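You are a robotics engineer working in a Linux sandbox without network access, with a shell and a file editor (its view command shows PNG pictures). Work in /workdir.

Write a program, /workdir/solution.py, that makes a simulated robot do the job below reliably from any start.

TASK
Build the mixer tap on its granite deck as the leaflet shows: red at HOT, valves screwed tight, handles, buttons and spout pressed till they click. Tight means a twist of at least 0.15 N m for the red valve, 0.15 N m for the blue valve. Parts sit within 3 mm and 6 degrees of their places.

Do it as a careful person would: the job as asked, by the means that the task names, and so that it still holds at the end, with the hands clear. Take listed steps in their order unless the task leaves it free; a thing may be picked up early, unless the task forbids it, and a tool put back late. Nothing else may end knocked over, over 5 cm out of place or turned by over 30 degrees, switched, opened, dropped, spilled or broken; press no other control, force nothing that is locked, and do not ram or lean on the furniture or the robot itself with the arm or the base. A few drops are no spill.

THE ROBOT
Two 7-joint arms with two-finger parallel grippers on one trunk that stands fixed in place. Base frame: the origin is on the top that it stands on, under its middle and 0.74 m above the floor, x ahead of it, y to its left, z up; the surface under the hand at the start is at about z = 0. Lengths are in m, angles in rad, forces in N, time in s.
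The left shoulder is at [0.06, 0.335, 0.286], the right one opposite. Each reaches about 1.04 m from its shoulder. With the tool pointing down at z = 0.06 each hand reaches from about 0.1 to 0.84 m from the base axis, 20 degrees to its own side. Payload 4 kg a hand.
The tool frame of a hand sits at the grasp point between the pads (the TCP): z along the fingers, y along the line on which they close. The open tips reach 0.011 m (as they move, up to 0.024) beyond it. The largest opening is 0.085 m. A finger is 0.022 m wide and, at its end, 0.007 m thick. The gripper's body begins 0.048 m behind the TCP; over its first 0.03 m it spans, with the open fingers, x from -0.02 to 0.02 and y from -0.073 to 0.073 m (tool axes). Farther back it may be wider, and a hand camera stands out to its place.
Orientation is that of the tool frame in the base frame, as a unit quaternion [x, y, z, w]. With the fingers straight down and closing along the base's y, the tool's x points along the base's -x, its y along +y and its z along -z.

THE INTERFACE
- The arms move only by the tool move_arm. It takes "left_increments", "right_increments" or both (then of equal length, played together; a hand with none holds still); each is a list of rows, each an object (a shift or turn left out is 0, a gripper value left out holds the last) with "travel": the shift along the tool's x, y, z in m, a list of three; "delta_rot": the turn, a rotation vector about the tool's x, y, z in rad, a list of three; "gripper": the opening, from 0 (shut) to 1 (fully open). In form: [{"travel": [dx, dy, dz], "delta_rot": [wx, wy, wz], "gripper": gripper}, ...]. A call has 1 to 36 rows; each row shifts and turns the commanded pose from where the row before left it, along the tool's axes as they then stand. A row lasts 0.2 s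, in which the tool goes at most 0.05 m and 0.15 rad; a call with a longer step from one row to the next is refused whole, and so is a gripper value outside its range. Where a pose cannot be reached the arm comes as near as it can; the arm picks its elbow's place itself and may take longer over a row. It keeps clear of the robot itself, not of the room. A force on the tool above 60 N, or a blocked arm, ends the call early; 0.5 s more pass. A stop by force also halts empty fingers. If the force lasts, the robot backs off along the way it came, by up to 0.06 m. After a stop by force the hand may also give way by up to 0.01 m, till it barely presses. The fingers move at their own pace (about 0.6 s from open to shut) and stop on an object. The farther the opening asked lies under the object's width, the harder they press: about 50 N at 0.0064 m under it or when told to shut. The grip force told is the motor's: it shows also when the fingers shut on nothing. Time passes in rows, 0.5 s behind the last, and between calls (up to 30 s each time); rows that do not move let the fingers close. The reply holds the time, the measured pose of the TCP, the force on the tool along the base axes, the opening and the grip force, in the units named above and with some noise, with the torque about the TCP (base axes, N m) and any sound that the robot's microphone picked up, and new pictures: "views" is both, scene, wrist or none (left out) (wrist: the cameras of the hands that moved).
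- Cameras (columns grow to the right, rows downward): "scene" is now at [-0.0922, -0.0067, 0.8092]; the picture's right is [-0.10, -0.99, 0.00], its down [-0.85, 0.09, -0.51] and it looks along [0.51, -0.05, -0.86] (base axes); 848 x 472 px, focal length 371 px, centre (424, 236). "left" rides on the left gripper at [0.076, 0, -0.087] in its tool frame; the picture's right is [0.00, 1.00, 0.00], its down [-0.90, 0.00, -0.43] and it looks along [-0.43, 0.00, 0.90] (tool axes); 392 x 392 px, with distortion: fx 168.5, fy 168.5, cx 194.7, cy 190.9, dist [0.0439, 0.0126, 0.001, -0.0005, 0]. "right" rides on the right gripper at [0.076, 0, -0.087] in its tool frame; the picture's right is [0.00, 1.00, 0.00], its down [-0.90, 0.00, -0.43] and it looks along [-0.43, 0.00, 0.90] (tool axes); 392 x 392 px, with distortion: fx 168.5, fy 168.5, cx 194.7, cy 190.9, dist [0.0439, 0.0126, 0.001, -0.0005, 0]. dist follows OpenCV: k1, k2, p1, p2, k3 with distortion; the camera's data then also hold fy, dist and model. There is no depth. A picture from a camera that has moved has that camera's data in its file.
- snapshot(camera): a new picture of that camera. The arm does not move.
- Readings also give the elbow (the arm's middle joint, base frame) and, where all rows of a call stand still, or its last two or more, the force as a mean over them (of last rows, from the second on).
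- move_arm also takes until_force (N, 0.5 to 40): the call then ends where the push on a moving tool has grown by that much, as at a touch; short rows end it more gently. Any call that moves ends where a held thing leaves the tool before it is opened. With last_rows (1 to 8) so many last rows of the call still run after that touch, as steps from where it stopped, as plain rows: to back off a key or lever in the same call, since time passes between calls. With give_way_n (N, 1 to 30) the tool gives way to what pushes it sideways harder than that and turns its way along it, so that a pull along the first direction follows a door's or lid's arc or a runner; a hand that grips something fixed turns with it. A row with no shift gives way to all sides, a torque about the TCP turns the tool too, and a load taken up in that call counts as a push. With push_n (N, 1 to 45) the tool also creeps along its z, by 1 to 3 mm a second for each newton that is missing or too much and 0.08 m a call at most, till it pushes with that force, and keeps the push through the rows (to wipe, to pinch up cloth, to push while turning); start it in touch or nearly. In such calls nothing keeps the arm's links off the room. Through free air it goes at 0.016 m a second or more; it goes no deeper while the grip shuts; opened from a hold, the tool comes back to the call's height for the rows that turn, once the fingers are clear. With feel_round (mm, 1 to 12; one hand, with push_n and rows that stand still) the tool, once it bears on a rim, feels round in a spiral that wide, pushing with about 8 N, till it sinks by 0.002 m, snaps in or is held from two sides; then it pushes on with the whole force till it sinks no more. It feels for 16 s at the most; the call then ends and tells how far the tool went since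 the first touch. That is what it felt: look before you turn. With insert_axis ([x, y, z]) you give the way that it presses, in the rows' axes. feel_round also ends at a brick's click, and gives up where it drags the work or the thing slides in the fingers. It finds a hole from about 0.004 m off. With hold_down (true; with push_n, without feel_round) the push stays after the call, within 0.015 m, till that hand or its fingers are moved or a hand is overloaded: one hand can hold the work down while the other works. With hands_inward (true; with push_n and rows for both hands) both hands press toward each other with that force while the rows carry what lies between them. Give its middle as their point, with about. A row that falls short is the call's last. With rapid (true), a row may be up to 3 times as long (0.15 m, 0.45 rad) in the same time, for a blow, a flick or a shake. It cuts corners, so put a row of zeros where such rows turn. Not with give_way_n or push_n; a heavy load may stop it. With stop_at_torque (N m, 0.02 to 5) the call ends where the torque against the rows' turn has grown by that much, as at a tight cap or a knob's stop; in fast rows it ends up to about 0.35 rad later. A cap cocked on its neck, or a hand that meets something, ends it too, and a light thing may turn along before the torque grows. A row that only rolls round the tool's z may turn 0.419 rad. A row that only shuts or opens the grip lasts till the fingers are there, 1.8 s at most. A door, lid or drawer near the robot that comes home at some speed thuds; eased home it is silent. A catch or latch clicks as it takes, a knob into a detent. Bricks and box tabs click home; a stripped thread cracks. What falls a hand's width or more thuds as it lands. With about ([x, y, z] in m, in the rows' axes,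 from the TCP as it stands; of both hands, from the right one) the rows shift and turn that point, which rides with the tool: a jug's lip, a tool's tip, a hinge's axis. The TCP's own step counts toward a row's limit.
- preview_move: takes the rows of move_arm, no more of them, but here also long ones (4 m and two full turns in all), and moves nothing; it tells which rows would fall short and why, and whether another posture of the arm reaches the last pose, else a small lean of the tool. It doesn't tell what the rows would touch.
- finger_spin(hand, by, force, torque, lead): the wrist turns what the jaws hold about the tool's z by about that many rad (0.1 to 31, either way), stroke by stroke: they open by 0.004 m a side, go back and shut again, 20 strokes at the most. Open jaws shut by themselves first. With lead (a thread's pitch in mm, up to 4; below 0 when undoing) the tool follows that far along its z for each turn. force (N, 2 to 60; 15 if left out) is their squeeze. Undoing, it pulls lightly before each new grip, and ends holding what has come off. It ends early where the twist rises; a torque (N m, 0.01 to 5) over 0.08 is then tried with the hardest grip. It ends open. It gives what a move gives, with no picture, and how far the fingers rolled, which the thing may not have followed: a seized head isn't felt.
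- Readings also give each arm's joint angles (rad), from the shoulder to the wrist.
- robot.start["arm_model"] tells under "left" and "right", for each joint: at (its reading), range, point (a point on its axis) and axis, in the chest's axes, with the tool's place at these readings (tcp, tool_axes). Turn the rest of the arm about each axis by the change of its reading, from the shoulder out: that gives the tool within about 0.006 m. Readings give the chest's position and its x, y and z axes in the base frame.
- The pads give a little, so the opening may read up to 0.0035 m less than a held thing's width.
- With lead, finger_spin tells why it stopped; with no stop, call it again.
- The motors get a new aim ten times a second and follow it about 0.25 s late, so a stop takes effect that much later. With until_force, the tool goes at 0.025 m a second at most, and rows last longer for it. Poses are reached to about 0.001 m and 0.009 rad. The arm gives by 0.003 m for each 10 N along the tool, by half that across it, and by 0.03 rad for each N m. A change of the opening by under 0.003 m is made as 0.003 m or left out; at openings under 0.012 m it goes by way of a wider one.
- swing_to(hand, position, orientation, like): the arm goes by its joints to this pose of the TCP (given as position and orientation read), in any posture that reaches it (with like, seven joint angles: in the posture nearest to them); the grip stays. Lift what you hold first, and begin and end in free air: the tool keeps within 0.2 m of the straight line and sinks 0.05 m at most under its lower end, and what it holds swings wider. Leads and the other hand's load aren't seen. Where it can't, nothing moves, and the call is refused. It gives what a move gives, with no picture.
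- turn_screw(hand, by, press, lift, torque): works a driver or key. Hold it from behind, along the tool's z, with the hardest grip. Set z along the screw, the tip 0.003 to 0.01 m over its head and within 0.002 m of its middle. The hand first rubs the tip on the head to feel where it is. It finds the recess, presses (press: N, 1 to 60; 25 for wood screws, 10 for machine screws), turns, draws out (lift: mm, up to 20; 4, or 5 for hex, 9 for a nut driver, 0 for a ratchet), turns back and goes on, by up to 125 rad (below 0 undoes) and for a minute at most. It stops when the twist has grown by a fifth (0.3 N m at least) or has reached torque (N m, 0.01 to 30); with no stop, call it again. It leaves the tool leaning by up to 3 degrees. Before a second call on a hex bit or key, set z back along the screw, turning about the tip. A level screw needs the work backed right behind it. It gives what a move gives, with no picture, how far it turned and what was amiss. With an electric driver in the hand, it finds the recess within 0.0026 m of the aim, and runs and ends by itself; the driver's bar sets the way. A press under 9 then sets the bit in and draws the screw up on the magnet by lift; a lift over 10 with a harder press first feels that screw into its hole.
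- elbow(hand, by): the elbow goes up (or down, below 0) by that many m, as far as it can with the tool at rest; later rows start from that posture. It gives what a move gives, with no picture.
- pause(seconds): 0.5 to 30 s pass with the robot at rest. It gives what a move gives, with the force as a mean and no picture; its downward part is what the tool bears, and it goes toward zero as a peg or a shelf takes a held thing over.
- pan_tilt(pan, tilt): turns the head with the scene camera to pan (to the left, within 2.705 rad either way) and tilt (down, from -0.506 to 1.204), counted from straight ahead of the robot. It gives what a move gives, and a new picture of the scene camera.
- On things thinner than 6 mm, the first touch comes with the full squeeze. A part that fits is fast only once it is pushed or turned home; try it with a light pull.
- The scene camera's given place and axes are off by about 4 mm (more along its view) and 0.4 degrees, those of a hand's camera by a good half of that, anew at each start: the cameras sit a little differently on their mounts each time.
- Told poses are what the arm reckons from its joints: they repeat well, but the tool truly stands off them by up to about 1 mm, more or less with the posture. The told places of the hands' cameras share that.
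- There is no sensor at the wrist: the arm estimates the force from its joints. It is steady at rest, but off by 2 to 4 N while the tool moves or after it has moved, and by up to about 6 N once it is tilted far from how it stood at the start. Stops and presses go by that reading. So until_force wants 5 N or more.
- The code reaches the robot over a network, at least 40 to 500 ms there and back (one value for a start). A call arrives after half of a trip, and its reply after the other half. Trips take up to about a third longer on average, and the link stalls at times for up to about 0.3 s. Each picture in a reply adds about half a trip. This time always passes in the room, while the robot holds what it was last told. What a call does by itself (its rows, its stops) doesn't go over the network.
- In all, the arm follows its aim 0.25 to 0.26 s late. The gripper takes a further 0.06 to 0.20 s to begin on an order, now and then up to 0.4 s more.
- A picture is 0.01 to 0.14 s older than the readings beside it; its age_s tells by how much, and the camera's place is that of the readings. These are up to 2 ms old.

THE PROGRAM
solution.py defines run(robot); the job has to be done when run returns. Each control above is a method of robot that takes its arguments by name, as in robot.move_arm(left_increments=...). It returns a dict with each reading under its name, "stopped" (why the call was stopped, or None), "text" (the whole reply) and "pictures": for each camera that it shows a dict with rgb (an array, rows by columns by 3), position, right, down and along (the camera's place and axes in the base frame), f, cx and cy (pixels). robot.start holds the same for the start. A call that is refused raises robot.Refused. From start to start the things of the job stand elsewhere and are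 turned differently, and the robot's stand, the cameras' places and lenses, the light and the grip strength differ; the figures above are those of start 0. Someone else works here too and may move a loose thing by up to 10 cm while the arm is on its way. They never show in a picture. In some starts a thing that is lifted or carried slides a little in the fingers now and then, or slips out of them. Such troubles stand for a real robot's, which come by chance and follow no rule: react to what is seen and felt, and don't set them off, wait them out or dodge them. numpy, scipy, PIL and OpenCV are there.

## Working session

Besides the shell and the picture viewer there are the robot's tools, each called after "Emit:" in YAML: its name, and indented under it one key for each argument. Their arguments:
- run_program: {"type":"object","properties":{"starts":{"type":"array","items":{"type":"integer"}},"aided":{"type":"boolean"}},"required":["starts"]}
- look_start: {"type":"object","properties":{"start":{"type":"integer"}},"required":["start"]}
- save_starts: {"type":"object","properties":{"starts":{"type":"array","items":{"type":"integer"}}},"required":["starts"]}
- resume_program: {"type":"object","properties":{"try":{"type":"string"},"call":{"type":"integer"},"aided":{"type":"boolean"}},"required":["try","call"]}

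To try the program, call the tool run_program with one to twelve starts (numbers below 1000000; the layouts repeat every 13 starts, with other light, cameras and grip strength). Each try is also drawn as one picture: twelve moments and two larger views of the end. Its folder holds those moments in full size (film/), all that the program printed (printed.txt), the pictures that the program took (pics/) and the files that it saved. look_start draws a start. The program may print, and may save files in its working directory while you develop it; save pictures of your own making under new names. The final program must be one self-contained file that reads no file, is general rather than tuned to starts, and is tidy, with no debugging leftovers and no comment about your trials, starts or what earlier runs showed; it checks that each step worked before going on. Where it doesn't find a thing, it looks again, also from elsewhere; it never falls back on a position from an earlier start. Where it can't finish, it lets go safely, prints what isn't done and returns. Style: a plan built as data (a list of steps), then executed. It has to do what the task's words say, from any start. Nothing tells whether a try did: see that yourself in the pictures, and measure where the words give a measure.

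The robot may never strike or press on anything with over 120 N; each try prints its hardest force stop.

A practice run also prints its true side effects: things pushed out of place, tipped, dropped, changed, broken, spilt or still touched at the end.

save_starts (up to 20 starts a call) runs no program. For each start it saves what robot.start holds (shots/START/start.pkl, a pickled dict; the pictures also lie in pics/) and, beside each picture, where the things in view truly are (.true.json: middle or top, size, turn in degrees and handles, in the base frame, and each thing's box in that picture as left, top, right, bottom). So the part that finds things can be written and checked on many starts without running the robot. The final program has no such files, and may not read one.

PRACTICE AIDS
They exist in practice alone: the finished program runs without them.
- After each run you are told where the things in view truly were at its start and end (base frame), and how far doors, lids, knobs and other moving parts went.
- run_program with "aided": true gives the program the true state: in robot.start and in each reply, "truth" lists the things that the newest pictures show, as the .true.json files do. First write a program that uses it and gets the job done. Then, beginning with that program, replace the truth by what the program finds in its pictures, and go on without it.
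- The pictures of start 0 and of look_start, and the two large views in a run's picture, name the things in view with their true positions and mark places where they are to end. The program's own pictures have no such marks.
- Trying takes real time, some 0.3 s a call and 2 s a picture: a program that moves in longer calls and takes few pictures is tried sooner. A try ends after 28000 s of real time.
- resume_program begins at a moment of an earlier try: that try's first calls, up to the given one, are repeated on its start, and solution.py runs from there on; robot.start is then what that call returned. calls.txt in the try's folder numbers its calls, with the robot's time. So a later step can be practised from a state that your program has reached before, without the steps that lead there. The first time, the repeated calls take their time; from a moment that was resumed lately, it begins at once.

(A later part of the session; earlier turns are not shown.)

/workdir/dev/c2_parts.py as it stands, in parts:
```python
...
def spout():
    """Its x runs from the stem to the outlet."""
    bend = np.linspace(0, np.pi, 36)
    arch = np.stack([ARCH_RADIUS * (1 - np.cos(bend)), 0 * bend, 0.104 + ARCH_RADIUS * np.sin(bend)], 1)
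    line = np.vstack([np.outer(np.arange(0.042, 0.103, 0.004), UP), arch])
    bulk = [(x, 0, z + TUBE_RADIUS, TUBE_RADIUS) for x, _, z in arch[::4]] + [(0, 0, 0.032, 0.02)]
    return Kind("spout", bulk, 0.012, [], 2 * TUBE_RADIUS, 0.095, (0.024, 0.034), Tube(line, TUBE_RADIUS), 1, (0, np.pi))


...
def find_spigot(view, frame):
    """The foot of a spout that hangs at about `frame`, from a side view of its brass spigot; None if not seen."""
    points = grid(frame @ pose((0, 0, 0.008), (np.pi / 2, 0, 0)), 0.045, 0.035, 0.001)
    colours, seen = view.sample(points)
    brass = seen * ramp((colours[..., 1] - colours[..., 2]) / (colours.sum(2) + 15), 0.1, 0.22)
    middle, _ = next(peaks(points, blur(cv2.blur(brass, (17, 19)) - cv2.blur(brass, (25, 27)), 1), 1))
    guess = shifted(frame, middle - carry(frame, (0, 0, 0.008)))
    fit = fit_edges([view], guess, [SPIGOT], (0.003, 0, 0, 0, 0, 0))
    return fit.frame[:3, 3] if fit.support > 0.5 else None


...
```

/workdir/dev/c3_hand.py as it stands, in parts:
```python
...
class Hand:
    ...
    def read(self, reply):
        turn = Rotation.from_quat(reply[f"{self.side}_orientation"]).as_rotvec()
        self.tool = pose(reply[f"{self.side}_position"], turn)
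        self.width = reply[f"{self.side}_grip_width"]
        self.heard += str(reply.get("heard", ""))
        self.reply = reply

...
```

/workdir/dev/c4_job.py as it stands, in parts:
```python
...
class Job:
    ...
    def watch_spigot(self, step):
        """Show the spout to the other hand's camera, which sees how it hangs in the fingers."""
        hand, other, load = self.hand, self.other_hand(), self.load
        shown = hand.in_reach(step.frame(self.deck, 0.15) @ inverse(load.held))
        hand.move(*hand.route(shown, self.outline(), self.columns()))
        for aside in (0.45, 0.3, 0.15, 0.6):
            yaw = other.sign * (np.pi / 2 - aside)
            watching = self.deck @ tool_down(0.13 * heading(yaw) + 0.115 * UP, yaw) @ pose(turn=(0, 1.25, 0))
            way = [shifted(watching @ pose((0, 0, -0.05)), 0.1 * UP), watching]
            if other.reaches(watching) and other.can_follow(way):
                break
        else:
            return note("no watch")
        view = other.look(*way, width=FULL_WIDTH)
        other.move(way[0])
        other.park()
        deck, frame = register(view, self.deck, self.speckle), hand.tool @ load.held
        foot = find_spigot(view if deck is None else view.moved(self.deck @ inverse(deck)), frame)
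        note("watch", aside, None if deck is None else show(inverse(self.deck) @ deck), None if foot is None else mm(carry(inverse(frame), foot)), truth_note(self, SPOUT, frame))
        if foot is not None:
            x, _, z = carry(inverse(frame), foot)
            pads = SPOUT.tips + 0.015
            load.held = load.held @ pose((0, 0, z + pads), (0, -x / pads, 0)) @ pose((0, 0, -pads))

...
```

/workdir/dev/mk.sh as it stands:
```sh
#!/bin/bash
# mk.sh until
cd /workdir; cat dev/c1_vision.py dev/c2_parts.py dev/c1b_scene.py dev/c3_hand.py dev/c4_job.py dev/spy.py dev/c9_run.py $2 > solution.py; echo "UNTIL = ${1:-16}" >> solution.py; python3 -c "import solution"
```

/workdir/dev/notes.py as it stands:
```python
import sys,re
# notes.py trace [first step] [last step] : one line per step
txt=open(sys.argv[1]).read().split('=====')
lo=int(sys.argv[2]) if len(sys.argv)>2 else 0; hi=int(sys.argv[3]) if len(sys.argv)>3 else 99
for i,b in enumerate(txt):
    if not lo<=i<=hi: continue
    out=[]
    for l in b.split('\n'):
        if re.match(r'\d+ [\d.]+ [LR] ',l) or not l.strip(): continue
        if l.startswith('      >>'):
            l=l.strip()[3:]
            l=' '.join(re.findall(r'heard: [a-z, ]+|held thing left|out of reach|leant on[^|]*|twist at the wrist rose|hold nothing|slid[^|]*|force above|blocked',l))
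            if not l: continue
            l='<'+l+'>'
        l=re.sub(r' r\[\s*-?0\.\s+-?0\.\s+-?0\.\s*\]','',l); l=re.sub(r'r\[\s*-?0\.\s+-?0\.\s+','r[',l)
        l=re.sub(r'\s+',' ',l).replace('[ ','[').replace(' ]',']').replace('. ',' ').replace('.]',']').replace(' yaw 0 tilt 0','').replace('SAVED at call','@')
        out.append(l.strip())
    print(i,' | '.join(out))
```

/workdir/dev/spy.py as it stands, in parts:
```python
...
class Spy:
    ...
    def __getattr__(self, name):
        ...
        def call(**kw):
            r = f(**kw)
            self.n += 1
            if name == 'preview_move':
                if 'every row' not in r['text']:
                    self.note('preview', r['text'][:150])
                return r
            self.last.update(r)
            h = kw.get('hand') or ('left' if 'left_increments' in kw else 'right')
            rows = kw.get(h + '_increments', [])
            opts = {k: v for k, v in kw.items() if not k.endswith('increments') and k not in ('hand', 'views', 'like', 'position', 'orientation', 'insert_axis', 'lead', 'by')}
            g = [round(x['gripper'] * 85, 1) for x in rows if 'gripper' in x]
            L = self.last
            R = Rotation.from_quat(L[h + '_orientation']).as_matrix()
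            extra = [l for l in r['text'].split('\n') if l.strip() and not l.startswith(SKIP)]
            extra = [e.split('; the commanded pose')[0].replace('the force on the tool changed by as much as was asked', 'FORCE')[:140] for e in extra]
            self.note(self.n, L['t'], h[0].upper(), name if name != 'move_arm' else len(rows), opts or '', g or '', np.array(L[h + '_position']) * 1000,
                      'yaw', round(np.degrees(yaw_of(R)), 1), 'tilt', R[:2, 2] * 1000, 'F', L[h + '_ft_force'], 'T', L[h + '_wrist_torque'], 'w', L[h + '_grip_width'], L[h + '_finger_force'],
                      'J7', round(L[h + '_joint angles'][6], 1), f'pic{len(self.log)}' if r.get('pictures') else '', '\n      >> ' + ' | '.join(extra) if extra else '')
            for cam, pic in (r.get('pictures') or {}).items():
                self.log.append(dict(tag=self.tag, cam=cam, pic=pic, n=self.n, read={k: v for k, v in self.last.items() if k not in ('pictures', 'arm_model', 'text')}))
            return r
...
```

View /tmp/a.png

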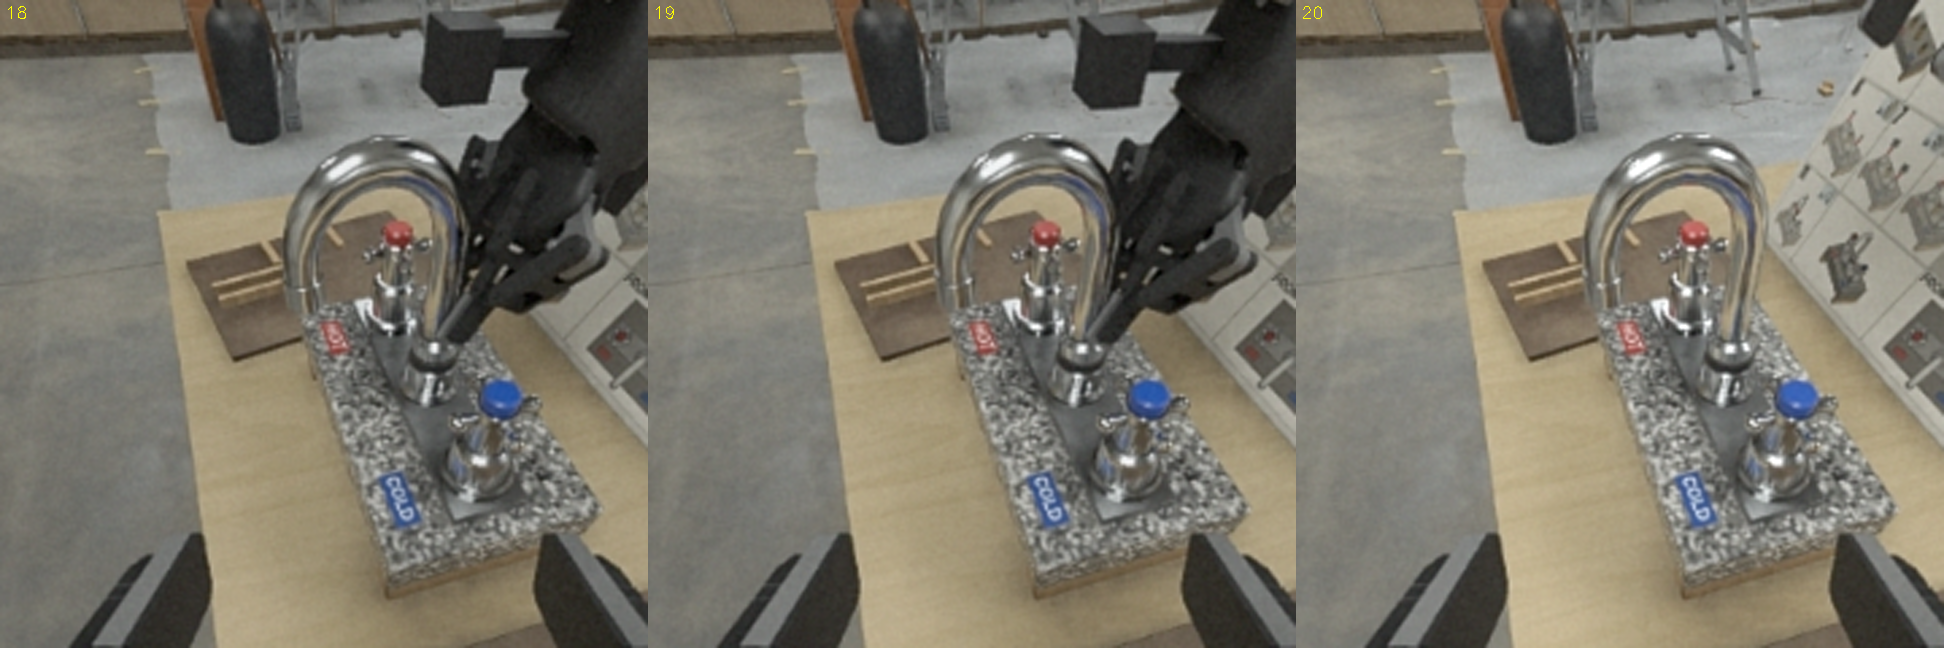

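```bash
cd /workdir; sed -i 's/(0.024, 0.034), Tube/(0.024, 0.029), Tube/; s/frame @ pose((0, 0, 0.008), (np.pi/frame @ pose((0, 0, 0.0065), (np.pi/; s/carry(frame, (0, 0, 0.008))/carry(frame, (0, 0, 0.0065))/' dev/c2_parts.py; sed -i 's/            self.n += 1$/            self.n += 1/' dev/spy.py; dev/mk.sh; grep -c "def experiment" solution.py; df -h /workdir | tail -1
```

```text
0
/dev/vda        252G  2.1G   80G   3% /
```

Emit:
run_program:
  starts: [0,2,3,5,6,7,8,9,10,11,12,17]
  aided: true

```text
start 0: the program ran to its end; ended at 654 s after 314 calls; force stops 0; side effects: none; picture: runs/020_start0/film.png
truly, at the start (base frame, m): granite tap deck middle [0.437, -0.135, 0.062], turned 124.0 degrees; cover plate middle [0.725, -0.352, 0.022], turned -139.0 degrees; flat rosette middle [0.723, -0.18, 0.014], turned 131.0 degrees; bell shroud middle [0.368, 0.144, 0.024], turned 133.0 degrees; spline sleeve middle [0.322, 0.193, 0.017], turned 133.0 degrees; flat rosette middle [0.667, -0.229, 0.014], turned 131.0 degrees; bell shroud middle [0.317, 0.096, 0.024], turned 133.0 degrees; spline sleeve middle [0.278, 0.152, 0.017], turned 133.0 degrees; tall spout collar middle [0.612, -0.291, 0.024], turned 131.0 degrees; spout bush middle [0.582, -0.363, 0.014], turned 131.0 degrees; red valve middle [0.712, -0.277, 0.04], turned 131.0 degrees; cross handle middle [0.257, 0.05, 0.026], turned 133.0 degrees; red button middle [0.234, 0.199, 0.018], turned 133.0 degrees; blue valve middle [0.765, -0.231, 0.04], turned 131.0 degrees; cross handle middle [0.199, -0.005, 0.026], turned 133.0 degrees; blue button middle [0.275, 0.238, 0.018], turned 133.0 degrees
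truly, at the end (base frame, m): granite tap deck middle [0.437, -0.135, 0.062], turned 124.0 degrees; cover plate middle [0.437, -0.134, 0.078], turned 124.0 degrees; flat rosette middle [0.488, -0.208, 0.088], turned 88.0 degrees; bell shroud middle [0.489, -0.209, 0.108], turned 42.0 degrees; spline sleeve middle [0.488, -0.209, 0.131], turned 39.0 degrees; flat rosette middle [0.386, -0.06, 0.088], turned -147.0 degrees; bell shroud middle [0.386, -0.06, 0.108], turned 155.0 degrees; spline sleeve middle [0.386, -0.06, 0.131], turned 160.0 degrees; tall spout collar middle [0.602, -0.302, 0.024], turned -26.0 degrees; spout bush middle [0.582, -0.363, 0.014], turned 131.0 degrees; red valve middle [0.488, -0.209, 0.116], turned 94.0 degrees; cross handle middle [0.488, -0.209, 0.14], turned 34.0 degrees; red button middle [0.488, -0.209, 0.159], turned 35.0 degrees; blue valve middle [0.386, -0.061, 0.116], turned -146.0 degrees; cross handle middle [0.386, -0.061, 0.14], turned 124.0 degrees; blue button middle [0.386, -0.061, 0.159], turned 155.0 degrees
Traceback (most recent call last):
  File "solution.py", line 1490, in run
    job.carry_out(step)
    ~~~~~~~~~~~~~^^^^^^
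  File "solution.py", line 1345, in carry_out
    raise Setback(f"{step}")
<run_path>.Setback: collar (middle)

start 2: the program ran to its end; ended at 198 s after 108 calls; force stops 0; side effects: none; picture: runs/020_start2/film.png
truly, at the start (base frame, m): granite tap deck middle [0.459, 0.005, 0.062], turned 69.0 degrees; cover plate middle [0.445, -0.397, 0.022], turned 173.0 degrees; flat rosette middle [0.572, -0.28, 0.014], turned 83.0 degrees; bell shroud middle [0.565, 0.217, 0.024], turned 90.0 degrees; spline sleeve middle [0.565, 0.285, 0.017], turned 90.0 degrees; flat rosette middle [0.498, -0.271, 0.014], turned 83.0 degrees; bell shroud middle [0.495, 0.217, 0.024], turned 90.0 degrees; spline sleeve middle [0.505, 0.285, 0.017], turned 90.0 degrees; tall spout collar middle [0.415, -0.272, 0.024], turned 83.0 degrees; spout bush middle [0.341, -0.298, 0.014], turned 83.0 degrees; red valve middle [0.493, -0.337, 0.04], turned 83.0 degrees; cross handle middle [0.42, 0.225, 0.026], turned 90.0 degrees; red button middle [0.505, 0.35, 0.018], turned 90.0 degrees; blue valve middle [0.562, -0.346, 0.04], turned 83.0 degrees; cross handle middle [0.34, 0.225, 0.026], turned 90.0 degrees; blue button middle [0.562, 0.35, 0.018], turned 90.0 degrees
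truly, at the end (base frame, m): granite tap deck middle [0.459, 0.005, 0.062], turned 69.0 degrees; cover plate middle [0.459, 0.004, 0.078], turned -111.0 degrees; flat rosette middle [0.572, -0.28, 0.014], turned 83.0 degrees; bell shroud middle [0.565, 0.217, 0.024], turned 90.0 degrees; spline sleeve middle [0.565, 0.285, 0.017], turned 90.0 degrees; flat rosette middle [0.498, -0.271, 0.014], turned 83.0 degrees; bell shroud middle [0.495, 0.217, 0.024], turned 90.0 degrees; spline sleeve middle [0.505, 0.285, 0.017], turned 90.0 degrees; tall spout collar middle [0.415, -0.272, 0.024], turned 83.0 degrees; spout bush middle [0.341, -0.298, 0.014], turned 83.0 degrees; red valve middle [0.412, -0.16, 0.012], turned -37.0 degrees; cross handle middle [0.42, 0.225, 0.026], turned 90.0 degrees; red button middle [0.505, 0.35, 0.018], turned 90.0 degrees; blue valve middle [0.562, -0.346, 0.04], turned 83.0 degrees; cross handle middle [0.34, 0.225, 0.026], turned 90.0 degrees; blue button middle [0.562, 0.35, 0.018], turned 90.0 degrees
Traceback (most recent call last):
  File "solution.py", line 1490, in run
    job.carry_out(step)
    ~~~~~~~~~~~~~^^^^^^
  File "solution.py", line 1345, in carry_out
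    raise Setback(f"{step}")
<run_path>.Setback: red valve (hot)

start 3: the program ran to its end; ended at 837 s after 373 calls; force stops 0; side effects: none; picture: runs/020_start3/film.png
truly, at the start (base frame, m): granite tap deck middle [0.454, -0.142, 0.062], turned 125.0 degrees; cover plate middle [0.74, -0.372, 0.022], turned -138.0 degrees; flat rosette middle [0.737, -0.2, 0.014], turned 132.0 degrees; bell shroud middle [0.395, 0.12, 0.024], turned 131.0 degrees; spline sleeve middle [0.35, 0.171, 0.017], turned 131.0 degrees; flat rosette middle [0.681, -0.25, 0.014], turned 132.0 degrees; bell shroud middle [0.342, 0.074, 0.024], turned 131.0 degrees; spline sleeve middle [0.305, 0.131, 0.017], turned 131.0 degrees; tall spout collar middle [0.627, -0.312, 0.024], turned 132.0 degrees; spout bush middle [0.598, -0.385, 0.014], turned 132.0 degrees; red valve middle [0.727, -0.297, 0.04], turned 132.0 degrees; cross handle middle [0.28, 0.03, 0.026], turned 131.0 degrees; red button middle [0.262, 0.18, 0.018], turned 131.0 degrees; blue valve middle [0.779, -0.251, 0.04], turned 132.0 degrees; cross handle middle [0.22, -0.023, 0.026], turned 131.0 degrees; blue button middle [0.305, 0.218, 0.018], turned 131.0 degrees
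truly, at the end (base frame, m): granite tap deck middle [0.454, -0.143, 0.062], turned 125.0 degrees; cover plate middle [0.455, -0.143, 0.078], turned 125.0 degrees; flat rosette middle [0.505, -0.217, 0.088], turned 94.0 degrees; bell shroud middle [0.507, -0.217, 0.108], turned 64.0 degrees; flat rosette middle [0.402, -0.069, 0.088], turned -146.0 degrees; bell shroud middle [0.402, -0.069, 0.108], turned -176.0 degrees; tall spout collar middle [0.455, -0.143, 0.098], turned 97.0 degrees; spout bush middle [0.454, -0.143, 0.118], turned 124.0 degrees; cross handle middle [0.506, -0.217, 0.14], turned 35.0 degrees; red button middle [0.506, -0.217, 0.159], turned 34.0 degrees; cross handle middle [0.403, -0.069, 0.14], turned 125.0 degrees; blue button middle [0.403, -0.069, 0.159], turned 151.0 degrees; swan neck spout middle [0.489, -0.119, 0.184], turned 125.0 degrees; mixer tap leaflet middle [0.266, -0.3, 0.133], turned 133.0 degrees

start 5: the program ran to its end; ended at 518 s after 276 calls; force stops 0; side effects: none; picture: runs/020_start5/film.png
truly, at the start (base frame, m): granite tap deck middle [0.475, 0.1, 0.062], turned 97.0 degrees; cover plate middle [0.478, -0.293, 0.022], turned -174.0 degrees; flat rosette middle [0.576, -0.151, 0.014], turned 96.0 degrees; bell shroud middle [0.565, 0.317, 0.024], turned 90.0 degrees; spline sleeve middle [0.565, 0.385, 0.017], turned 90.0 degrees; flat rosette middle [0.501, -0.159, 0.014], turned 96.0 degrees; bell shroud middle [0.495, 0.317, 0.024], turned 90.0 degrees; spline sleeve middle [0.505, 0.385, 0.017], turned 90.0 degrees; tall spout collar middle [0.421, -0.179, 0.024], turned 96.0 degrees; spout bush middle [0.355, -0.221, 0.014], turned 96.0 degrees; red valve middle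 [0.511, -0.224, 0.04], turned 96.0 degrees; cross handle middle [0.42, 0.325, 0.026], turned 90.0 degrees; red button middle [0.505, 0.45, 0.018], turned 90.0 degrees; blue valve middle [0.581, -0.217, 0.04], turned 96.0 degrees; cross handle middle [0.34, 0.325, 0.026], turned 90.0 degrees; blue button middle [0.562, 0.45, 0.018], turned 90.0 degrees
truly, at the end (base frame, m): granite tap deck middle [0.475, 0.1, 0.062], turned 97.0 degrees; cover plate middle [0.475, 0.099, 0.078], turned -83.0 degrees; flat rosette middle [0.486, 0.012, 0.088], turned -173.0 degrees; bell shroud middle [0.565, 0.317, 0.024], turned 90.0 degrees; spline sleeve middle [0.565, 0.385, 0.017], turned 90.0 degrees; flat rosette middle [0.464, 0.19, 0.088], turned 157.0 degrees; bell shroud middle [0.495, 0.317, 0.024], turned 90.0 degrees; spline sleeve middle [0.505, 0.385, 0.017], turned 90.0 degrees; tall spout collar middle [0.421, -0.179, 0.024], turned 96.0 degrees; spout bush middle [0.355, -0.221, 0.014], turned 96.0 degrees; red valve middle [0.486, 0.01, 0.116], turned 157.0 degrees; cross handle middle [0.42, 0.325, 0.026], turned 90.0 degrees; red button middle [0.505, 0.45, 0.018], turned 90.0 degrees; blue valve middle [0.464, 0.189, 0.116], turned 157.0 degrees; cross handle middle [0.34, 0.325, 0.026], turned 90.0 degrees; blue button middle [0.562, 0.45, 0.018], turned 90.0 degrees
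Traceback (most recent call last):
  File "solution.py", line 1490, in run
    job.carry_out(step)
    ~~~~~~~~~~~~~^^^^^^
  File "solution.py", line 1345, in carry_out
    raise Setback(f"{step}")
<run_path>.Setback: shroud (hot)

start 6: the program ran to its end; ended at 891 s after 370 calls; force stops 0; side effects: none; picture: runs/020_start6/film.png
truly, at the start (base frame, m): granite tap deck middle [0.377, -0.071, 0.062], turned 128.0 degrees; cover plate middle [0.653, -0.28, 0.022], turned -133.0 degrees; flat rosette middle [0.633, -0.109, 0.014], turned 137.0 degrees; bell shroud middle [0.333, 0.175, 0.024], turned 124.0 degrees; spline sleeve middle [0.295, 0.232, 0.017], turned 124.0 degrees; flat rosette middle [0.582, -0.164, 0.014], turned 137.0 degrees; bell shroud middle [0.275, 0.136, 0.024], turned 124.0 degrees; spline sleeve middle [0.245, 0.198, 0.017], turned 124.0 degrees; tall spout collar middle [0.534, -0.232, 0.024], turned 137.0 degrees; spout bush middle [0.512, -0.307, 0.014], turned 137.0 degrees; red valve middle [0.632, -0.206, 0.04], turned 137.0 degrees; cross handle middle [0.208, 0.101, 0.026], turned 124.0 degrees; red button middle [0.209, 0.252, 0.018], turned 124.0 degrees; blue valve middle [0.68, -0.155, 0.04], turned 137.0 degrees; cross handle middle [0.142, 0.056, 0.026], turned 124.0 degrees; blue button middle [0.256, 0.284, 0.018], turned 124.0 degrees
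truly, at the end (base frame, m): granite tap deck middle [0.378, -0.071, 0.062], turned 128.0 degrees; cover plate middle [0.378, -0.07, 0.078], turned -52.0 degrees; flat rosette middle [0.432, -0.141, 0.088], turned 97.0 degrees; bell shroud middle [0.433, -0.141, 0.108], turned 40.0 degrees; flat rosette middle [0.323, 0.001, 0.088], turned -143.0 degrees; bell shroud middle [0.322, 0.0, 0.108], turned 159.0 degrees; tall spout collar middle [0.377, -0.071, 0.098], turned -143.0 degrees; spout bush middle [0.378, -0.07, 0.118], turned -142.0 degrees; cross handle middle [0.433, -0.141, 0.14], turned 38.0 degrees; red button middle [0.433, -0.141, 0.159], turned 35.0 degrees; cross handle middle [0.322, 0.0, 0.14], turned 128.0 degrees; blue button middle [0.322, 0.0, 0.159], turned 159.0 degrees; swan neck spout middle [0.411, -0.045, 0.184], turned 128.0 degrees

start 7: the program ran to its end; ended at 483 s after 272 calls; force stops 0; side effects: none; picture: runs/020_start7/film.png
truly, at the start (base frame, m): granite tap deck middle [0.504, 0.089, 0.062], turned 103.0 degrees; cover plate middle [0.458, -0.279, 0.022], turned -176.0 degrees; flat rosette middle [0.561, -0.141, 0.014], turned 94.0 degrees; bell shroud middle [0.557, 0.326, 0.024], turned 89.0 degrees; spline sleeve middle [0.559, 0.394, 0.017], turned 89.0 degrees; flat rosette middle [0.486, -0.146, 0.014], turned 94.0 degrees; bell shroud middle [0.487, 0.327, 0.024], turned 89.0 degrees; spline sleeve middle [0.499, 0.395, 0.017], turned 89.0 degrees; tall spout collar middle [0.405, -0.162, 0.024], turned 94.0 degrees; spout bush middle [0.337, -0.201, 0.014], turned 94.0 degrees; red valve middle [0.493, -0.212, 0.04], turned 94.0 degrees; cross handle middle [0.413, 0.336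, 0.026], turned 89.0 degrees; red button middle [0.5, 0.46, 0.018], turned 89.0 degrees; blue valve middle [0.563, -0.207, 0.04], turned 94.0 degrees; cross handle middle [0.333, 0.338, 0.026], turned 89.0 degrees; blue button middle [0.557, 0.459, 0.018], turned 89.0 degrees
truly, at the end (base frame, m): granite tap deck middle [0.504, 0.089, 0.062], turned 103.0 degrees; cover plate middle [0.504, 0.09, 0.078], turned -77.0 degrees; flat rosette middle [0.524, 0.0, 0.088], turned 164.0 degrees; bell shroud middle [0.557, 0.326, 0.024], turned 89.0 degrees; spline sleeve middle [0.559, 0.394, 0.017], turned 89.0 degrees; flat rosette middle [0.483, 0.178, 0.088], turned 164.0 degrees; bell shroud middle [0.487, 0.327, 0.024], turned 89.0 degrees; spline sleeve middle [0.499, 0.395, 0.017], turned 89.0 degrees; tall spout collar middle [0.405, -0.162, 0.024], turned 94.0 degrees; spout bush middle [0.337, -0.201, 0.014], turned 94.0 degrees; red valve middle [0.524, 0.001, 0.116], turned 163.0 degrees; cross handle middle [0.413, 0.336, 0.026], turned 89.0 degrees; red button middle [0.5, 0.46, 0.018], turned 89.0 degrees; blue valve middle [0.484, 0.177, 0.116], turned 163.0 degrees; cross handle middle [0.333, 0.338, 0.026], turned 89.0 degrees; blue button middle [0.557, 0.459, 0.018], turned 89.0 degrees
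Traceback (most recent call last):
  File "solution.py", line 1490, in run
    job.carry_out(step)
    ~~~~~~~~~~~~~^^^^^^
  File "solution.py", line 1345, in carry_out
    raise Setback(f"{step}")
<run_path>.Setback: shroud (hot)

start 8: the program ran to its end; ended at 655 s after 319 calls; force stops 0; side effects: none; picture: runs/020_start8/film.png
truly, at the start (base frame, m): granite tap deck middle [0.487, -0.025, 0.062], turned 85.0 degrees; cover plate middle [0.421, -0.403, 0.022], turned -178.0 degrees; flat rosette middle [0.528, -0.268, 0.014], turned 92.0 degrees; bell shroud middle [0.566, 0.216, 0.024], turned 92.0 degrees; spline sleeve middle [0.563, 0.284, 0.017], turned 92.0 degrees; flat rosette middle [0.453, -0.271, 0.014], turned 92.0 degrees; bell shroud middle [0.496, 0.214, 0.024], turned 92.0 degrees; spline sleeve middle [0.503, 0.282, 0.017], turned 92.0 degrees; tall spout collar middle [0.372, -0.285, 0.024], turned 92.0 degrees; spout bush middle [0.303, -0.322, 0.014], turned 92.0 degrees; red valve middle [0.459, -0.336, 0.04], turned 92.0 degrees; cross handle middle [0.42, 0.219, 0.026], turned 92.0 degrees; red button middle [0.501, 0.347, 0.018], turned 92.0 degrees; blue valve middle [0.529, -0.334, 0.04], turned 92.0 degrees; cross handle middle [0.34, 0.216, 0.026], turned 92.0 degrees; blue button middle [0.558, 0.349, 0.018], turned 92.0 degrees
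truly, at the end (base frame, m): granite tap deck middle [0.487, -0.025, 0.062], turned 85.0 degrees; cover plate middle [0.488, -0.025, 0.078], turned -95.0 degrees; flat rosette middle [0.48, -0.114, 0.088], turned 177.0 degrees; bell shroud middle [0.479, -0.115, 0.108], turned 144.0 degrees; spline sleeve middle [0.563, 0.284, 0.017], turned 92.0 degrees; flat rosette middle [0.494, 0.064, 0.088], turned 175.0 degrees; bell shroud middle [0.495, 0.064, 0.108], turned 144.0 degrees; spline sleeve middle [0.503, 0.282, 0.017], turned 92.0 degrees; tall spout collar middle [0.306, -0.272, 0.024], turned 99.0 degrees; spout bush middle [0.303, -0.322, 0.014], turned 92.0 degrees; cross handle middle [0.42, 0.219, 0.026], turned 92.0 degrees; red button middle [0.501, 0.347, 0.018], turned 92.0 degrees; blue valve middle [0.495, 0.064, 0.116], turned 144.0 degrees; cross handle middle [0.34, 0.216, 0.026], turned 92.0 degrees; blue button middle [0.558, 0.349, 0.018], turned 92.0 degrees; swan neck spout middle [0.367, 0.337, 0.091], turned 92.0 degrees
Traceback (most recent call last):
  File "solution.py", line 1490, in run
    job.carry_out(step)
    ~~~~~~~~~~~~~^^^^^^
  File "solution.py", line 1345, in carry_out
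    raise Setback(f"{step}")
<run_path>.Setback: sleeve (hot)

start 9: the program ran to its end; ended at 875 s after 421 calls; force stops 0; side effects: none; picture: runs/020_start9/film.png
truly, at the start (base frame, m): granite tap deck middle [0.452, -0.141, 0.062], turned 128.0 degrees; cover plate middle [0.722, -0.363, 0.022], turned -133.0 degrees; flat rosette middle [0.701, -0.191, 0.014], turned 137.0 degrees; bell shroud middle [0.387, 0.129, 0.024], turned 135.0 degrees; spline sleeve middle [0.339, 0.177, 0.017], turned 135.0 degrees; flat rosette middle [0.651, -0.247, 0.014], turned 137.0 degrees; bell shroud middle [0.338, 0.079, 0.024], turned 135.0 degrees; spline sleeve middle [0.297, 0.134, 0.017], turned 135.0 degrees; tall spout collar middle [0.603, -0.315, 0.024], turned 137.0 degrees; spout bush middle [0.582, -0.39, 0.014], turned 137.0 degrees; red valve middle [0.701, -0.289, 0.04], turned 137.0 degrees; cross handle middle [0.279, 0.032, 0.026], turned 135.0 degrees; red button middle [0.251, 0.18, 0.018], turned 135.0 degrees; blue valve middle [0.749, -0.238, 0.04], turned 137.0 degrees; cross handle middle [0.223, -0.025, 0.026], turned 135.0 degrees; blue button middle [0.291, 0.221, 0.018], turned 135.0 degrees
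truly, at the end (base frame, m): granite tap deck middle [0.452, -0.141, 0.062], turned 128.0 degrees; cover plate middle [0.452, -0.142, 0.078], turned 128.0 degrees; flat rosette middle [0.507, -0.212, 0.088], turned 68.0 degrees; bell shroud middle [0.507, -0.213, 0.108], turned 38.0 degrees; flat rosette middle [0.398, -0.07, 0.088], turned -149.0 degrees; bell shroud middle [0.397, -0.069, 0.108], turned -173.0 degrees; tall spout collar middle [0.453, -0.141, 0.098], turned 127.0 degrees; spout bush middle [0.451, -0.141, 0.118], turned 127.0 degrees; cross handle middle [0.508, -0.212, 0.14], turned 38.0 degrees; red button middle [0.508, -0.212, 0.159], turned 7.0 degrees; cross handle middle [0.397, -0.07, 0.14], turned 128.0 degrees; blue button middle [0.397, -0.07, 0.159], turned 158.0 degrees; swan neck spout middle [0.486, -0.115, 0.184], turned 127.0 degrees; mixer tap leaflet middle [0.26, -0.292, 0.133], turned 134.0 degrees

start 10: the program ran to its end; ended at 548 s after 270 calls; force stops 0; side effects: none; picture: runs/020_start10/film.png
truly, at the start (base frame, m): granite tap deck middle [0.475, 0.042, 0.062], turned 93.0 degrees; cover plate middle [0.505, -0.333, 0.022], turned 176.0 degrees; flat rosette middle [0.626, -0.211, 0.014], turned 86.0 degrees; bell shroud middle [0.614, 0.273, 0.024], turned 89.0 degrees; spline sleeve middle [0.616, 0.341, 0.017], turned 89.0 degrees; flat rosette middle [0.552, -0.205, 0.014], turned 86.0 degrees; bell shroud middle [0.544, 0.275, 0.024], turned 89.0 degrees; spline sleeve middle [0.556, 0.342, 0.017], turned 89.0 degrees; tall spout collar middle [0.469, -0.21, 0.024], turned 86.0 degrees; spout bush middle [0.397, -0.239, 0.014], turned 86.0 degrees; red valve middle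 [0.55, -0.271, 0.04], turned 86.0 degrees; cross handle middle [0.469, 0.285, 0.026], turned 89.0 degrees; red button middle [0.557, 0.407, 0.018], turned 89.0 degrees; blue valve middle [0.619, -0.276, 0.04], turned 86.0 degrees; cross handle middle [0.389, 0.287, 0.026], turned 89.0 degrees; blue button middle [0.614, 0.406, 0.018], turned 89.0 degrees
truly, at the end (base frame, m): granite tap deck middle [0.475, 0.042, 0.062], turned 93.0 degrees; cover plate middle [0.475, 0.042, 0.078], turned -87.0 degrees; flat rosette middle [0.48, -0.048, 0.088], turned 151.0 degrees; bell shroud middle [0.614, 0.273, 0.024], turned 89.0 degrees; spline sleeve middle [0.616, 0.341, 0.017], turned 89.0 degrees; flat rosette middle [0.471, 0.131, 0.088], turned 151.0 degrees; bell shroud middle [0.544, 0.275, 0.024], turned 89.0 degrees; spline sleeve middle [0.556, 0.342, 0.017], turned 89.0 degrees; tall spout collar middle [0.469, -0.21, 0.024], turned 86.0 degrees; spout bush middle [0.397, -0.239, 0.014], turned 86.0 degrees; red valve middle [0.479, -0.048, 0.116], turned 154.0 degrees; cross handle middle [0.469, 0.285, 0.026], turned 89.0 degrees; red button middle [0.557, 0.407, 0.018], turned 89.0 degrees; blue valve middle [0.471, 0.132, 0.116], turned 153.0 degrees; cross handle middle [0.389, 0.287, 0.026], turned 89.0 degrees; blue button middle [0.614, 0.406, 0.018], turned 89.0 degrees
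Traceback (most recent call last):
  File "solution.py", line 1490, in run
    job.carry_out(step)
    ~~~~~~~~~~~~~^^^^^^
  File "solution.py", line 1345, in carry_out
    raise Setback(f"{step}")
<run_path>.Setback: shroud (hot)

start 11: the program ran to its end; ended at 860 s after 382 calls; force stops 0; side effects: none; picture: runs/020_start11/film.png
truly, at the start (base frame, m): granite tap deck middle [0.484, -0.128, 0.062], turned 128.0 degrees; cover plate middle [0.692, -0.405, 0.022], turned -137.0 degrees; flat rosette middle [0.684, -0.232, 0.014], turned 133.0 degrees; bell shroud middle [0.387, 0.058, 0.024], turned 135.0 degrees; spline sleeve middle [0.339, 0.106, 0.017], turned 135.0 degrees; flat rosette middle [0.629, -0.284, 0.014], turned 133.0 degrees; bell shroud middle [0.338, 0.009, 0.024], turned 135.0 degrees; spline sleeve middle [0.297, 0.064, 0.017], turned 135.0 degrees; tall spout collar middle [0.577, -0.348, 0.024], turned 133.0 degrees; spout bush middle [0.551, -0.422, 0.014], turned 133.0 degrees; red valve middle [0.677, -0.33, 0.04], turned 133.0 degrees; cross handle middle [0.279, -0.039, 0.026], turned 135.0 degrees; red button middle [0.251, 0.11, 0.018], turned 135.0 degrees; blue valve middle [0.728, -0.282, 0.04], turned 133.0 degrees; cross handle middle [0.223, -0.095, 0.026], turned 135.0 degrees; blue button middle [0.291, 0.15, 0.018], turned 135.0 degrees
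truly, at the end (base frame, m): granite tap deck middle [0.484, -0.128, 0.062], turned 128.0 degrees; cover plate middle [0.484, -0.127, 0.078], turned 127.0 degrees; flat rosette middle [0.538, -0.199, 0.088], turned 69.0 degrees; bell shroud middle [0.538, -0.2, 0.108], turned -27.0 degrees; flat rosette middle [0.429, -0.058, 0.088], turned 127.0 degrees; bell shroud middle [0.429, -0.056, 0.108], turned 127.0 degrees; tall spout collar middle [0.484, -0.127, 0.098], turned 99.0 degrees; spout bush middle [0.484, -0.129, 0.118], turned 129.0 degrees; cross handle middle [0.539, -0.2, 0.14], turned 128.0 degrees; red button middle [0.539, -0.2, 0.159], turned 7.0 degrees; cross handle middle [0.429, -0.057, 0.14], turned 37.0 degrees; blue button middle [0.429, -0.057, 0.159], turned 38.0 degrees; swan neck spout middle [0.517, -0.102, 0.184], turned 127.0 degrees; mixer tap leaflet middle [0.318, -0.464, 0.133], turned 135.0 degrees

start 12: the program ran to its end; ended at 931 s after 375 calls; force stops 0; side effects: none; picture: runs/020_start12/film.png
truly, at the start (base frame, m): granite tap deck middle [0.427, -0.119, 0.062], turned 126.0 degrees; cover plate middle [0.721, -0.336, 0.022], turned -131.0 degrees; flat rosette middle [0.696, -0.165, 0.014], turned 139.0 degrees; bell shroud middle [0.373, 0.136, 0.024], turned 135.0 degrees; spline sleeve middle [0.325, 0.184, 0.017], turned 135.0 degrees; flat rosette middle [0.647, -0.221, 0.014], turned 139.0 degrees; bell shroud middle [0.323, 0.087, 0.024], turned 135.0 degrees; spline sleeve middle [0.282, 0.142, 0.017], turned 135.0 degrees; tall spout collar middle [0.601, -0.29, 0.024], turned 139.0 degrees; spout bush middle [0.581, -0.366, 0.014], turned 139.0 degrees; red valve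 middle [0.698, -0.263, 0.04], turned 139.0 degrees; cross handle middle [0.264, 0.04, 0.026], turned 135.0 degrees; red button middle [0.237, 0.189, 0.018], turned 135.0 degrees; blue valve middle [0.744, -0.21, 0.04], turned 139.0 degrees; cross handle middle [0.207, -0.016, 0.026], turned 135.0 degrees; blue button middle [0.277, 0.229, 0.018], turned 135.0 degrees
truly, at the end (base frame, m): granite tap deck middle [0.427, -0.119, 0.062], turned 126.0 degrees; cover plate middle [0.428, -0.119, 0.078], turned 126.0 degrees; flat rosette middle [0.481, -0.192, 0.088], turned 113.0 degrees; bell shroud middle [0.481, -0.191, 0.108], turned 66.0 degrees; flat rosette middle [0.374, -0.046, 0.088], turned -127.0 degrees; bell shroud middle [0.374, -0.046, 0.108], turned -174.0 degrees; tall spout collar middle [0.427, -0.118, 0.098], turned 114.0 degrees; spout bush middle [0.427, -0.118, 0.118], turned 115.0 degrees; cross handle middle [0.48, -0.191, 0.14], turned 37.0 degrees; red button middle [0.48, -0.191, 0.159], turned 35.0 degrees; cross handle middle [0.374, -0.046, 0.14], turned 126.0 degrees; blue button middle [0.374, -0.046, 0.159], turned 155.0 degrees; swan neck spout middle [0.461, -0.094, 0.184], turned 126.0 degrees; mixer tap leaflet middle [0.328, -0.351, 0.133], turned 135.0 degrees

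start 17: the program ran to its end; ended at 847 s after 363 calls; force stops 0; side effects: none; picture: runs/020_start17/film.png
truly, at the start (base frame, m): granite tap deck middle [0.429, -0.1, 0.062], turned 137.0 degrees; cover plate middle [0.739, -0.392, 0.022], turned -135.0 degrees; flat rosette middle [0.726, -0.22, 0.014], turned 135.0 degrees; bell shroud middle [0.387, 0.129, 0.024], turned 135.0 degrees; spline sleeve middle [0.339, 0.177, 0.017], turned 135.0 degrees; flat rosette middle [0.673, -0.273, 0.014], turned 135.0 degrees; bell shroud middle [0.338, 0.079, 0.024], turned 135.0 degrees; spline sleeve middle [0.297, 0.134, 0.017], turned 135.0 degrees; tall spout collar middle [0.623, -0.339, 0.024], turned 135.0 degrees; spout bush middle [0.598, -0.413, 0.014], turned 135.0 degrees; red valve middle [0.722, -0.318, 0.04], turned 135.0 degrees; cross handle middle [0.279, 0.032, 0.026], turned 135.0 degrees; red button middle [0.251, 0.18, 0.018], turned 135.0 degrees; blue valve middle [0.771, -0.269, 0.04], turned 135.0 degrees; cross handle middle [0.223, -0.025, 0.026], turned 135.0 degrees; blue button middle [0.291, 0.221, 0.018], turned 135.0 degrees
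truly, at the end (base frame, m): granite tap deck middle [0.429, -0.1, 0.062], turned 137.0 degrees; cover plate middle [0.429, -0.099, 0.078], turned 137.0 degrees; flat rosette middle [0.496, -0.16, 0.088], turned 77.0 degrees; bell shroud middle [0.495, -0.16, 0.108], turned 47.0 degrees; flat rosette middle [0.363, -0.038, 0.088], turned 107.0 degrees; bell shroud middle [0.362, -0.038, 0.108], turned 17.0 degrees; tall spout collar middle [0.43, -0.1, 0.098], turned 137.0 degrees; spout bush middle [0.428, -0.1, 0.118], turned 137.0 degrees; cross handle middle [0.495, -0.16, 0.14], turned 137.0 degrees; red button middle [0.495, -0.16, 0.159], turned 17.0 degrees; cross handle middle [0.363, -0.039, 0.14], turned 48.0 degrees; blue button middle [0.363, -0.039, 0.159], turned 47.0 degrees; swan neck spout middle [0.458, -0.068, 0.184], turned 138.0 degrees; mixer tap leaflet middle [0.257, -0.284, 0.133], turned 135.0 degrees
```

```bash
cd /workdir; python3 dev/notes.py runs/020_start0/trace.txt 14 14 | cut -c1-1300; echo; python3 dev/notes.py runs/020_start2/trace.txt 2 2 | cut -c1-1200; echo; for s in 5 7 10; do python3 dev/notes.py runs/020_start$s/trace.txt 6 6 | cut -c1-500; done; echo; python3 dev/notes.py runs/020_start8/trace.txt 8 8 | cut -c1-500; grep -c SETBACK runs/020*/trace.txt | tr '\n' ' ' | sed 's/runs.020_start//g;s/.trace.txt//g'
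```

```text
14 collar (middle) | plan right cost 0.19 grasp 150 lean 0.0 turn 330 room 17.6 | A [0.1 -0.1 -0] 0.85 | B [0.1 0.3 -0] 0.68 AB [0.1 0.1 -0.1] 0.79 | truth TRUE [0.6 0.6 0.1] yaw -1 tilt 0 | in hand [-0.4 0.5 -0.7] 0.9 TRUE [0.5 0.5 0.1] yaw -1 tilt 0 | <heard: thud held thing left> | SETBACK it slipped out of the fingers | found [] | found [] | SETBACK it is not found | Traceback (most recent call last): | File "solution.py", line 1490, in run | job.carry_out(step) | ~~~~~~~~~~~~~^^^^^^ | File "solution.py", line 1345, in carry_out | raise Setback(f"{step}") | <run_path>.Setback: collar (middle)

2 red valve (hot) | plan right cost 0.05 grasp -150 lean 0.0 turn 60 room 11.3 | A [0.4 -0.1 -0] 0.81 | B [0.1 -0 0] 0.65 AB [0 -0 0] 0.75 | truth TRUE [0.5 0.1 -0] yaw -1 tilt 0 | in hand [1.1 0.8 -0.4] 0.42 TRUE [0.2 0.2 -0.4] yaw -1 tilt 0 | SETBACK it slipped out of the fingers | found [] | found [] | SETBACK it is not found | Traceback (most recent call last): | File "solution.py", line 1490, in run | job.carry_out(step) | ~~~~~~~~~~~~~^^^^^^ | File "solution.py", line 1345, in carry_out | raise Setback(f"{step}") | <run_path>.Setback: red valve (hot)

6 shroud (hot) | preview left hand would fall short: row 5, 6, 7 (row 5: the arm would meet the other arm; short by 0.072 m and 0.332 rad; no clear posture reaches the last po | preview left hand would fall short: row 5, 6, 7 (row 5: the arm would meet the other arm; short by 0.072 m and 0.436 rad; no clear posture reaches the last po | preview left hand would fall short: row 5, 6, 7 (row 5: the arm would meet the other arm; short by 0.072 m and 0.227 rad; no clear posture reaches the last po | 
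6 shroud (hot) | preview left hand would fall short: row 5, 6, 7 (row 5: the arm would meet the other arm; short by 0.07 m and 0.297 rad; no clear posture reaches the last pos | preview left hand would fall short: row 5, 6, 7 (row 5: the arm would meet the other arm; short by 0.069 m and 0.175 rad; no clear posture reaches the last po | preview left hand would fall short: row 5, 6, 7 (row 5: the arm would meet the other arm; short by 0.07 m and 0.419 rad; no clear posture reaches the last pos | 
6 shroud (hot) | preview left hand would fall short: row 5, 6, 7 (row 5: the arm would meet the other arm; short by 0.044 m and 0.192 rad; no clear posture reaches the last po | preview left hand would fall short: row 5, 6, 7 (row 5: the arm would meet the other arm; short by 0.044 m and 0.122 rad; no clear posture reaches the last po | preview left hand would fall short: row 5, 6, 7 (row 5: the arm would meet the other arm; short by 0.042 m and 0.244 rad; no clear posture reaches the last po | 

8 sleeve (hot) | preview left hand would fall short: row 5, 6, 7 (row 5: the arm would meet the other arm; short by 0.04 m and 0.157 rad; no clear posture reaches the last pos | preview left hand would fall short: row 5, 6, 7 (row 5: the arm would meet the other arm; short by 0.04 m and 0.122 rad; no clear posture reaches the last pos | preview left hand would fall short: row 5, 6, 7 (row 5: the arm would meet the other arm; short by 0.039 m and 0.209 rad; no clear posture reaches the last po | 
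0:2 10:2 11:0 12:0 17:0 2:2 3:0 5:2 6:0 7:2 8:2 9:2 
```

```bash
cd /workdir; cat > dev/odd.py <<'EOF'
import sys,re,glob
import numpy as np
# odd.py run-prefix : unusual events, one line per start
for f in sorted(glob.glob(f'/workdir/runs/{sys.argv[1]}_start*/trace.txt'),key=lambda f:int(re.search(r'start(\d+)',f)[1])):
    out=[]
    for i,b in enumerate(open(f).read().split('=====')):
        ev=[]
        for l in b.split('\n'):
            if l.startswith(('SETBACK','felt','touched','pressed','no watch','!')) or (i and l.startswith('found')): ev.append(l[:70])
            if l.startswith('found') and 'missing' in l and 'missing []' not in l: ev.append(l[l.index('missing'):])
            if l.startswith('preview'): ev.append('pv')
            if 'Error' in l: ev.append(l[:100])
            if l.startswith('      >>'): ev+=re.findall(r'thud|crack|held thing left|out of reach|leant on[^|]*|force above|blocked',l)
            if l.startswith('in hand') and 'TRUE' in l:
                v=np.array(re.search(r'TRUE \[([^\]]*)\]',l)[1].split(),float)
                if np.abs(v).max()>1.8: ev.append('INHAND '+re.sub(r'\s+',' ',l[8:]))
            if l.startswith('deck [') and i:
                v=np.array(re.search(r'\[([^\]]*)\]',l)[1].split(),float)
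                if np.abs(v).max()>2.5: ev.append(re.sub(r'\s+',' ',l))
        e=[]
        for x in ev:
            if not e or e[-1]!=x: e.append(x)
        if e: out.append(f"{i}{b.split('(')[0][:12] if i else ''}: "+', '.join(e))
    print(re.search(r'start(\d+)',f)[1],'>',' || '.join(out))
EOF
python3 dev/odd.py 020 | cut -c1-1100
```

```text
0 > 1 cover plate: touched 17.9, pressed 17.0 || 4 rosette : touched 13.0, pressed 13.0 || 14 collar : thud, held thing left, SETBACK it slipped out of the fingers, found [], SETBACK it is not found
2 > 1 cover plate: felt 12.8, touched 13.0, pressed 13.0 || 2 red valve : SETBACK it slipped out of the fingers, found [], SETBACK it is not found
3 > 1 cover plate: felt -0.6 || 3 blue valve : INHAND [-0.2 -0.4 1.1] r[0. 0. 0.] 0.52 TRUE [-2. 0.1 0.4] yaw 1 tilt 0 || 8 sleeve : felt 49.5 || 9 sleeve : felt 48.6 || 12 red button : INHAND [ 0. -0.4 -0.5] r[ 0. -0. 0.] 0.33 TRUE [-1. -2. -1.3] yaw -1 tilt 0 || 13 blue button: touched 77.2, pressed 77.2 || 14 collar : found [('collar', [658.0, -355.0, 9.0], 0.88)]
5 > 1 cover plate: touched -2.3, pressed -2.0 || 6 shroud : pv, SETBACK no hand can take it to its place, pv, SETBACK no hand can take it to its place
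6 > 0: pv || 10 cross handl: touched 50.5, pressed 49.6 || 12 red button : INHAND [-0.4 -2. 1.1] r[-0. 0. -0.] 0.62 TRUE [-1.9 -1.1 -0.7] yaw -3 tilt 2, INHAND [ 1. -0. 0.3] r[0. 0. 0.] 0.35 TRUE [-2.2 -1.2 -1.3] yaw -3 tilt 2 || 16 spout : touched 31.7, pressed 30.8
7 > 1 cover plate: touched -0.7, pressed -0.7 || 6 shroud : pv, SETBACK no hand can take it to its place, pv, SETBACK no hand can take it to its place
8 > 1 cover plate: felt 11.8, touched 11.5, pressed 11.5 || 4 rosette : touched 12.7, pressed 12.6 || 5 rosette : felt 9.1 || 6 shroud : pv || 8 sleeve : pv, SETBACK no hand can take it to its place, pv, SETBACK no hand can take it to its place
9 > 1 cover plate: held thing left, SETBACK it slipped out of the fingers, found [], found [('cover plate', [724.0, -361.0, 17.0], 1.17)], felt -1.3 || 5 rosette : thud, held thing left, SETBACK it slipped out of the fingers, found [], found [('rosette', [654.0, -256.0, 9.0], 0.87)], INHAND [-0.4 0.3 -1.7] r[-0. 0. -0.] 0.83 TRUE [-0.8 0.8 -2.6] yaw -2 tilt 0, INHAND [-0.5 0.4 -2.1] r[-0. 0. -0.] 0.68 TRUE [-1. 0.2 -3.2] yaw -2 tilt 0, touched 8.8, pressed 8.8 || 11 cross handl: touched 50.3, pressed 49.2 || 12 red button : felt 78.7
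10 > 1 cover plate: felt -0.4 || 6 shroud : pv, SETBACK no hand can take it to its place, pv, SETBACK no hand can take it to its place
11 > 1 cover plate: felt 11.4, touched 11.2, pressed 11.2 || 4 rosette : touched 12.4, pressed 12.3 || 5 rosette : felt 9.3 || 10 cross handl: touched 50.6, pressed 49.6
12 > 3 blue valve : felt 22.7 || 8 sleeve : felt 50.4 || 9 sleeve : felt 49.8 || 10 cross handl: touched 51.4, pressed 50.3 || 11 cross handl: touched 51.3, pressed 50.2 || 13 blue button: felt 78.5
17 > 1 cover plate: touched 18.1, pressed 18.0 || 8 sleeve : felt 49.9 || 12 red button : felt 79.4 || 13 blue button: felt 79.2
```

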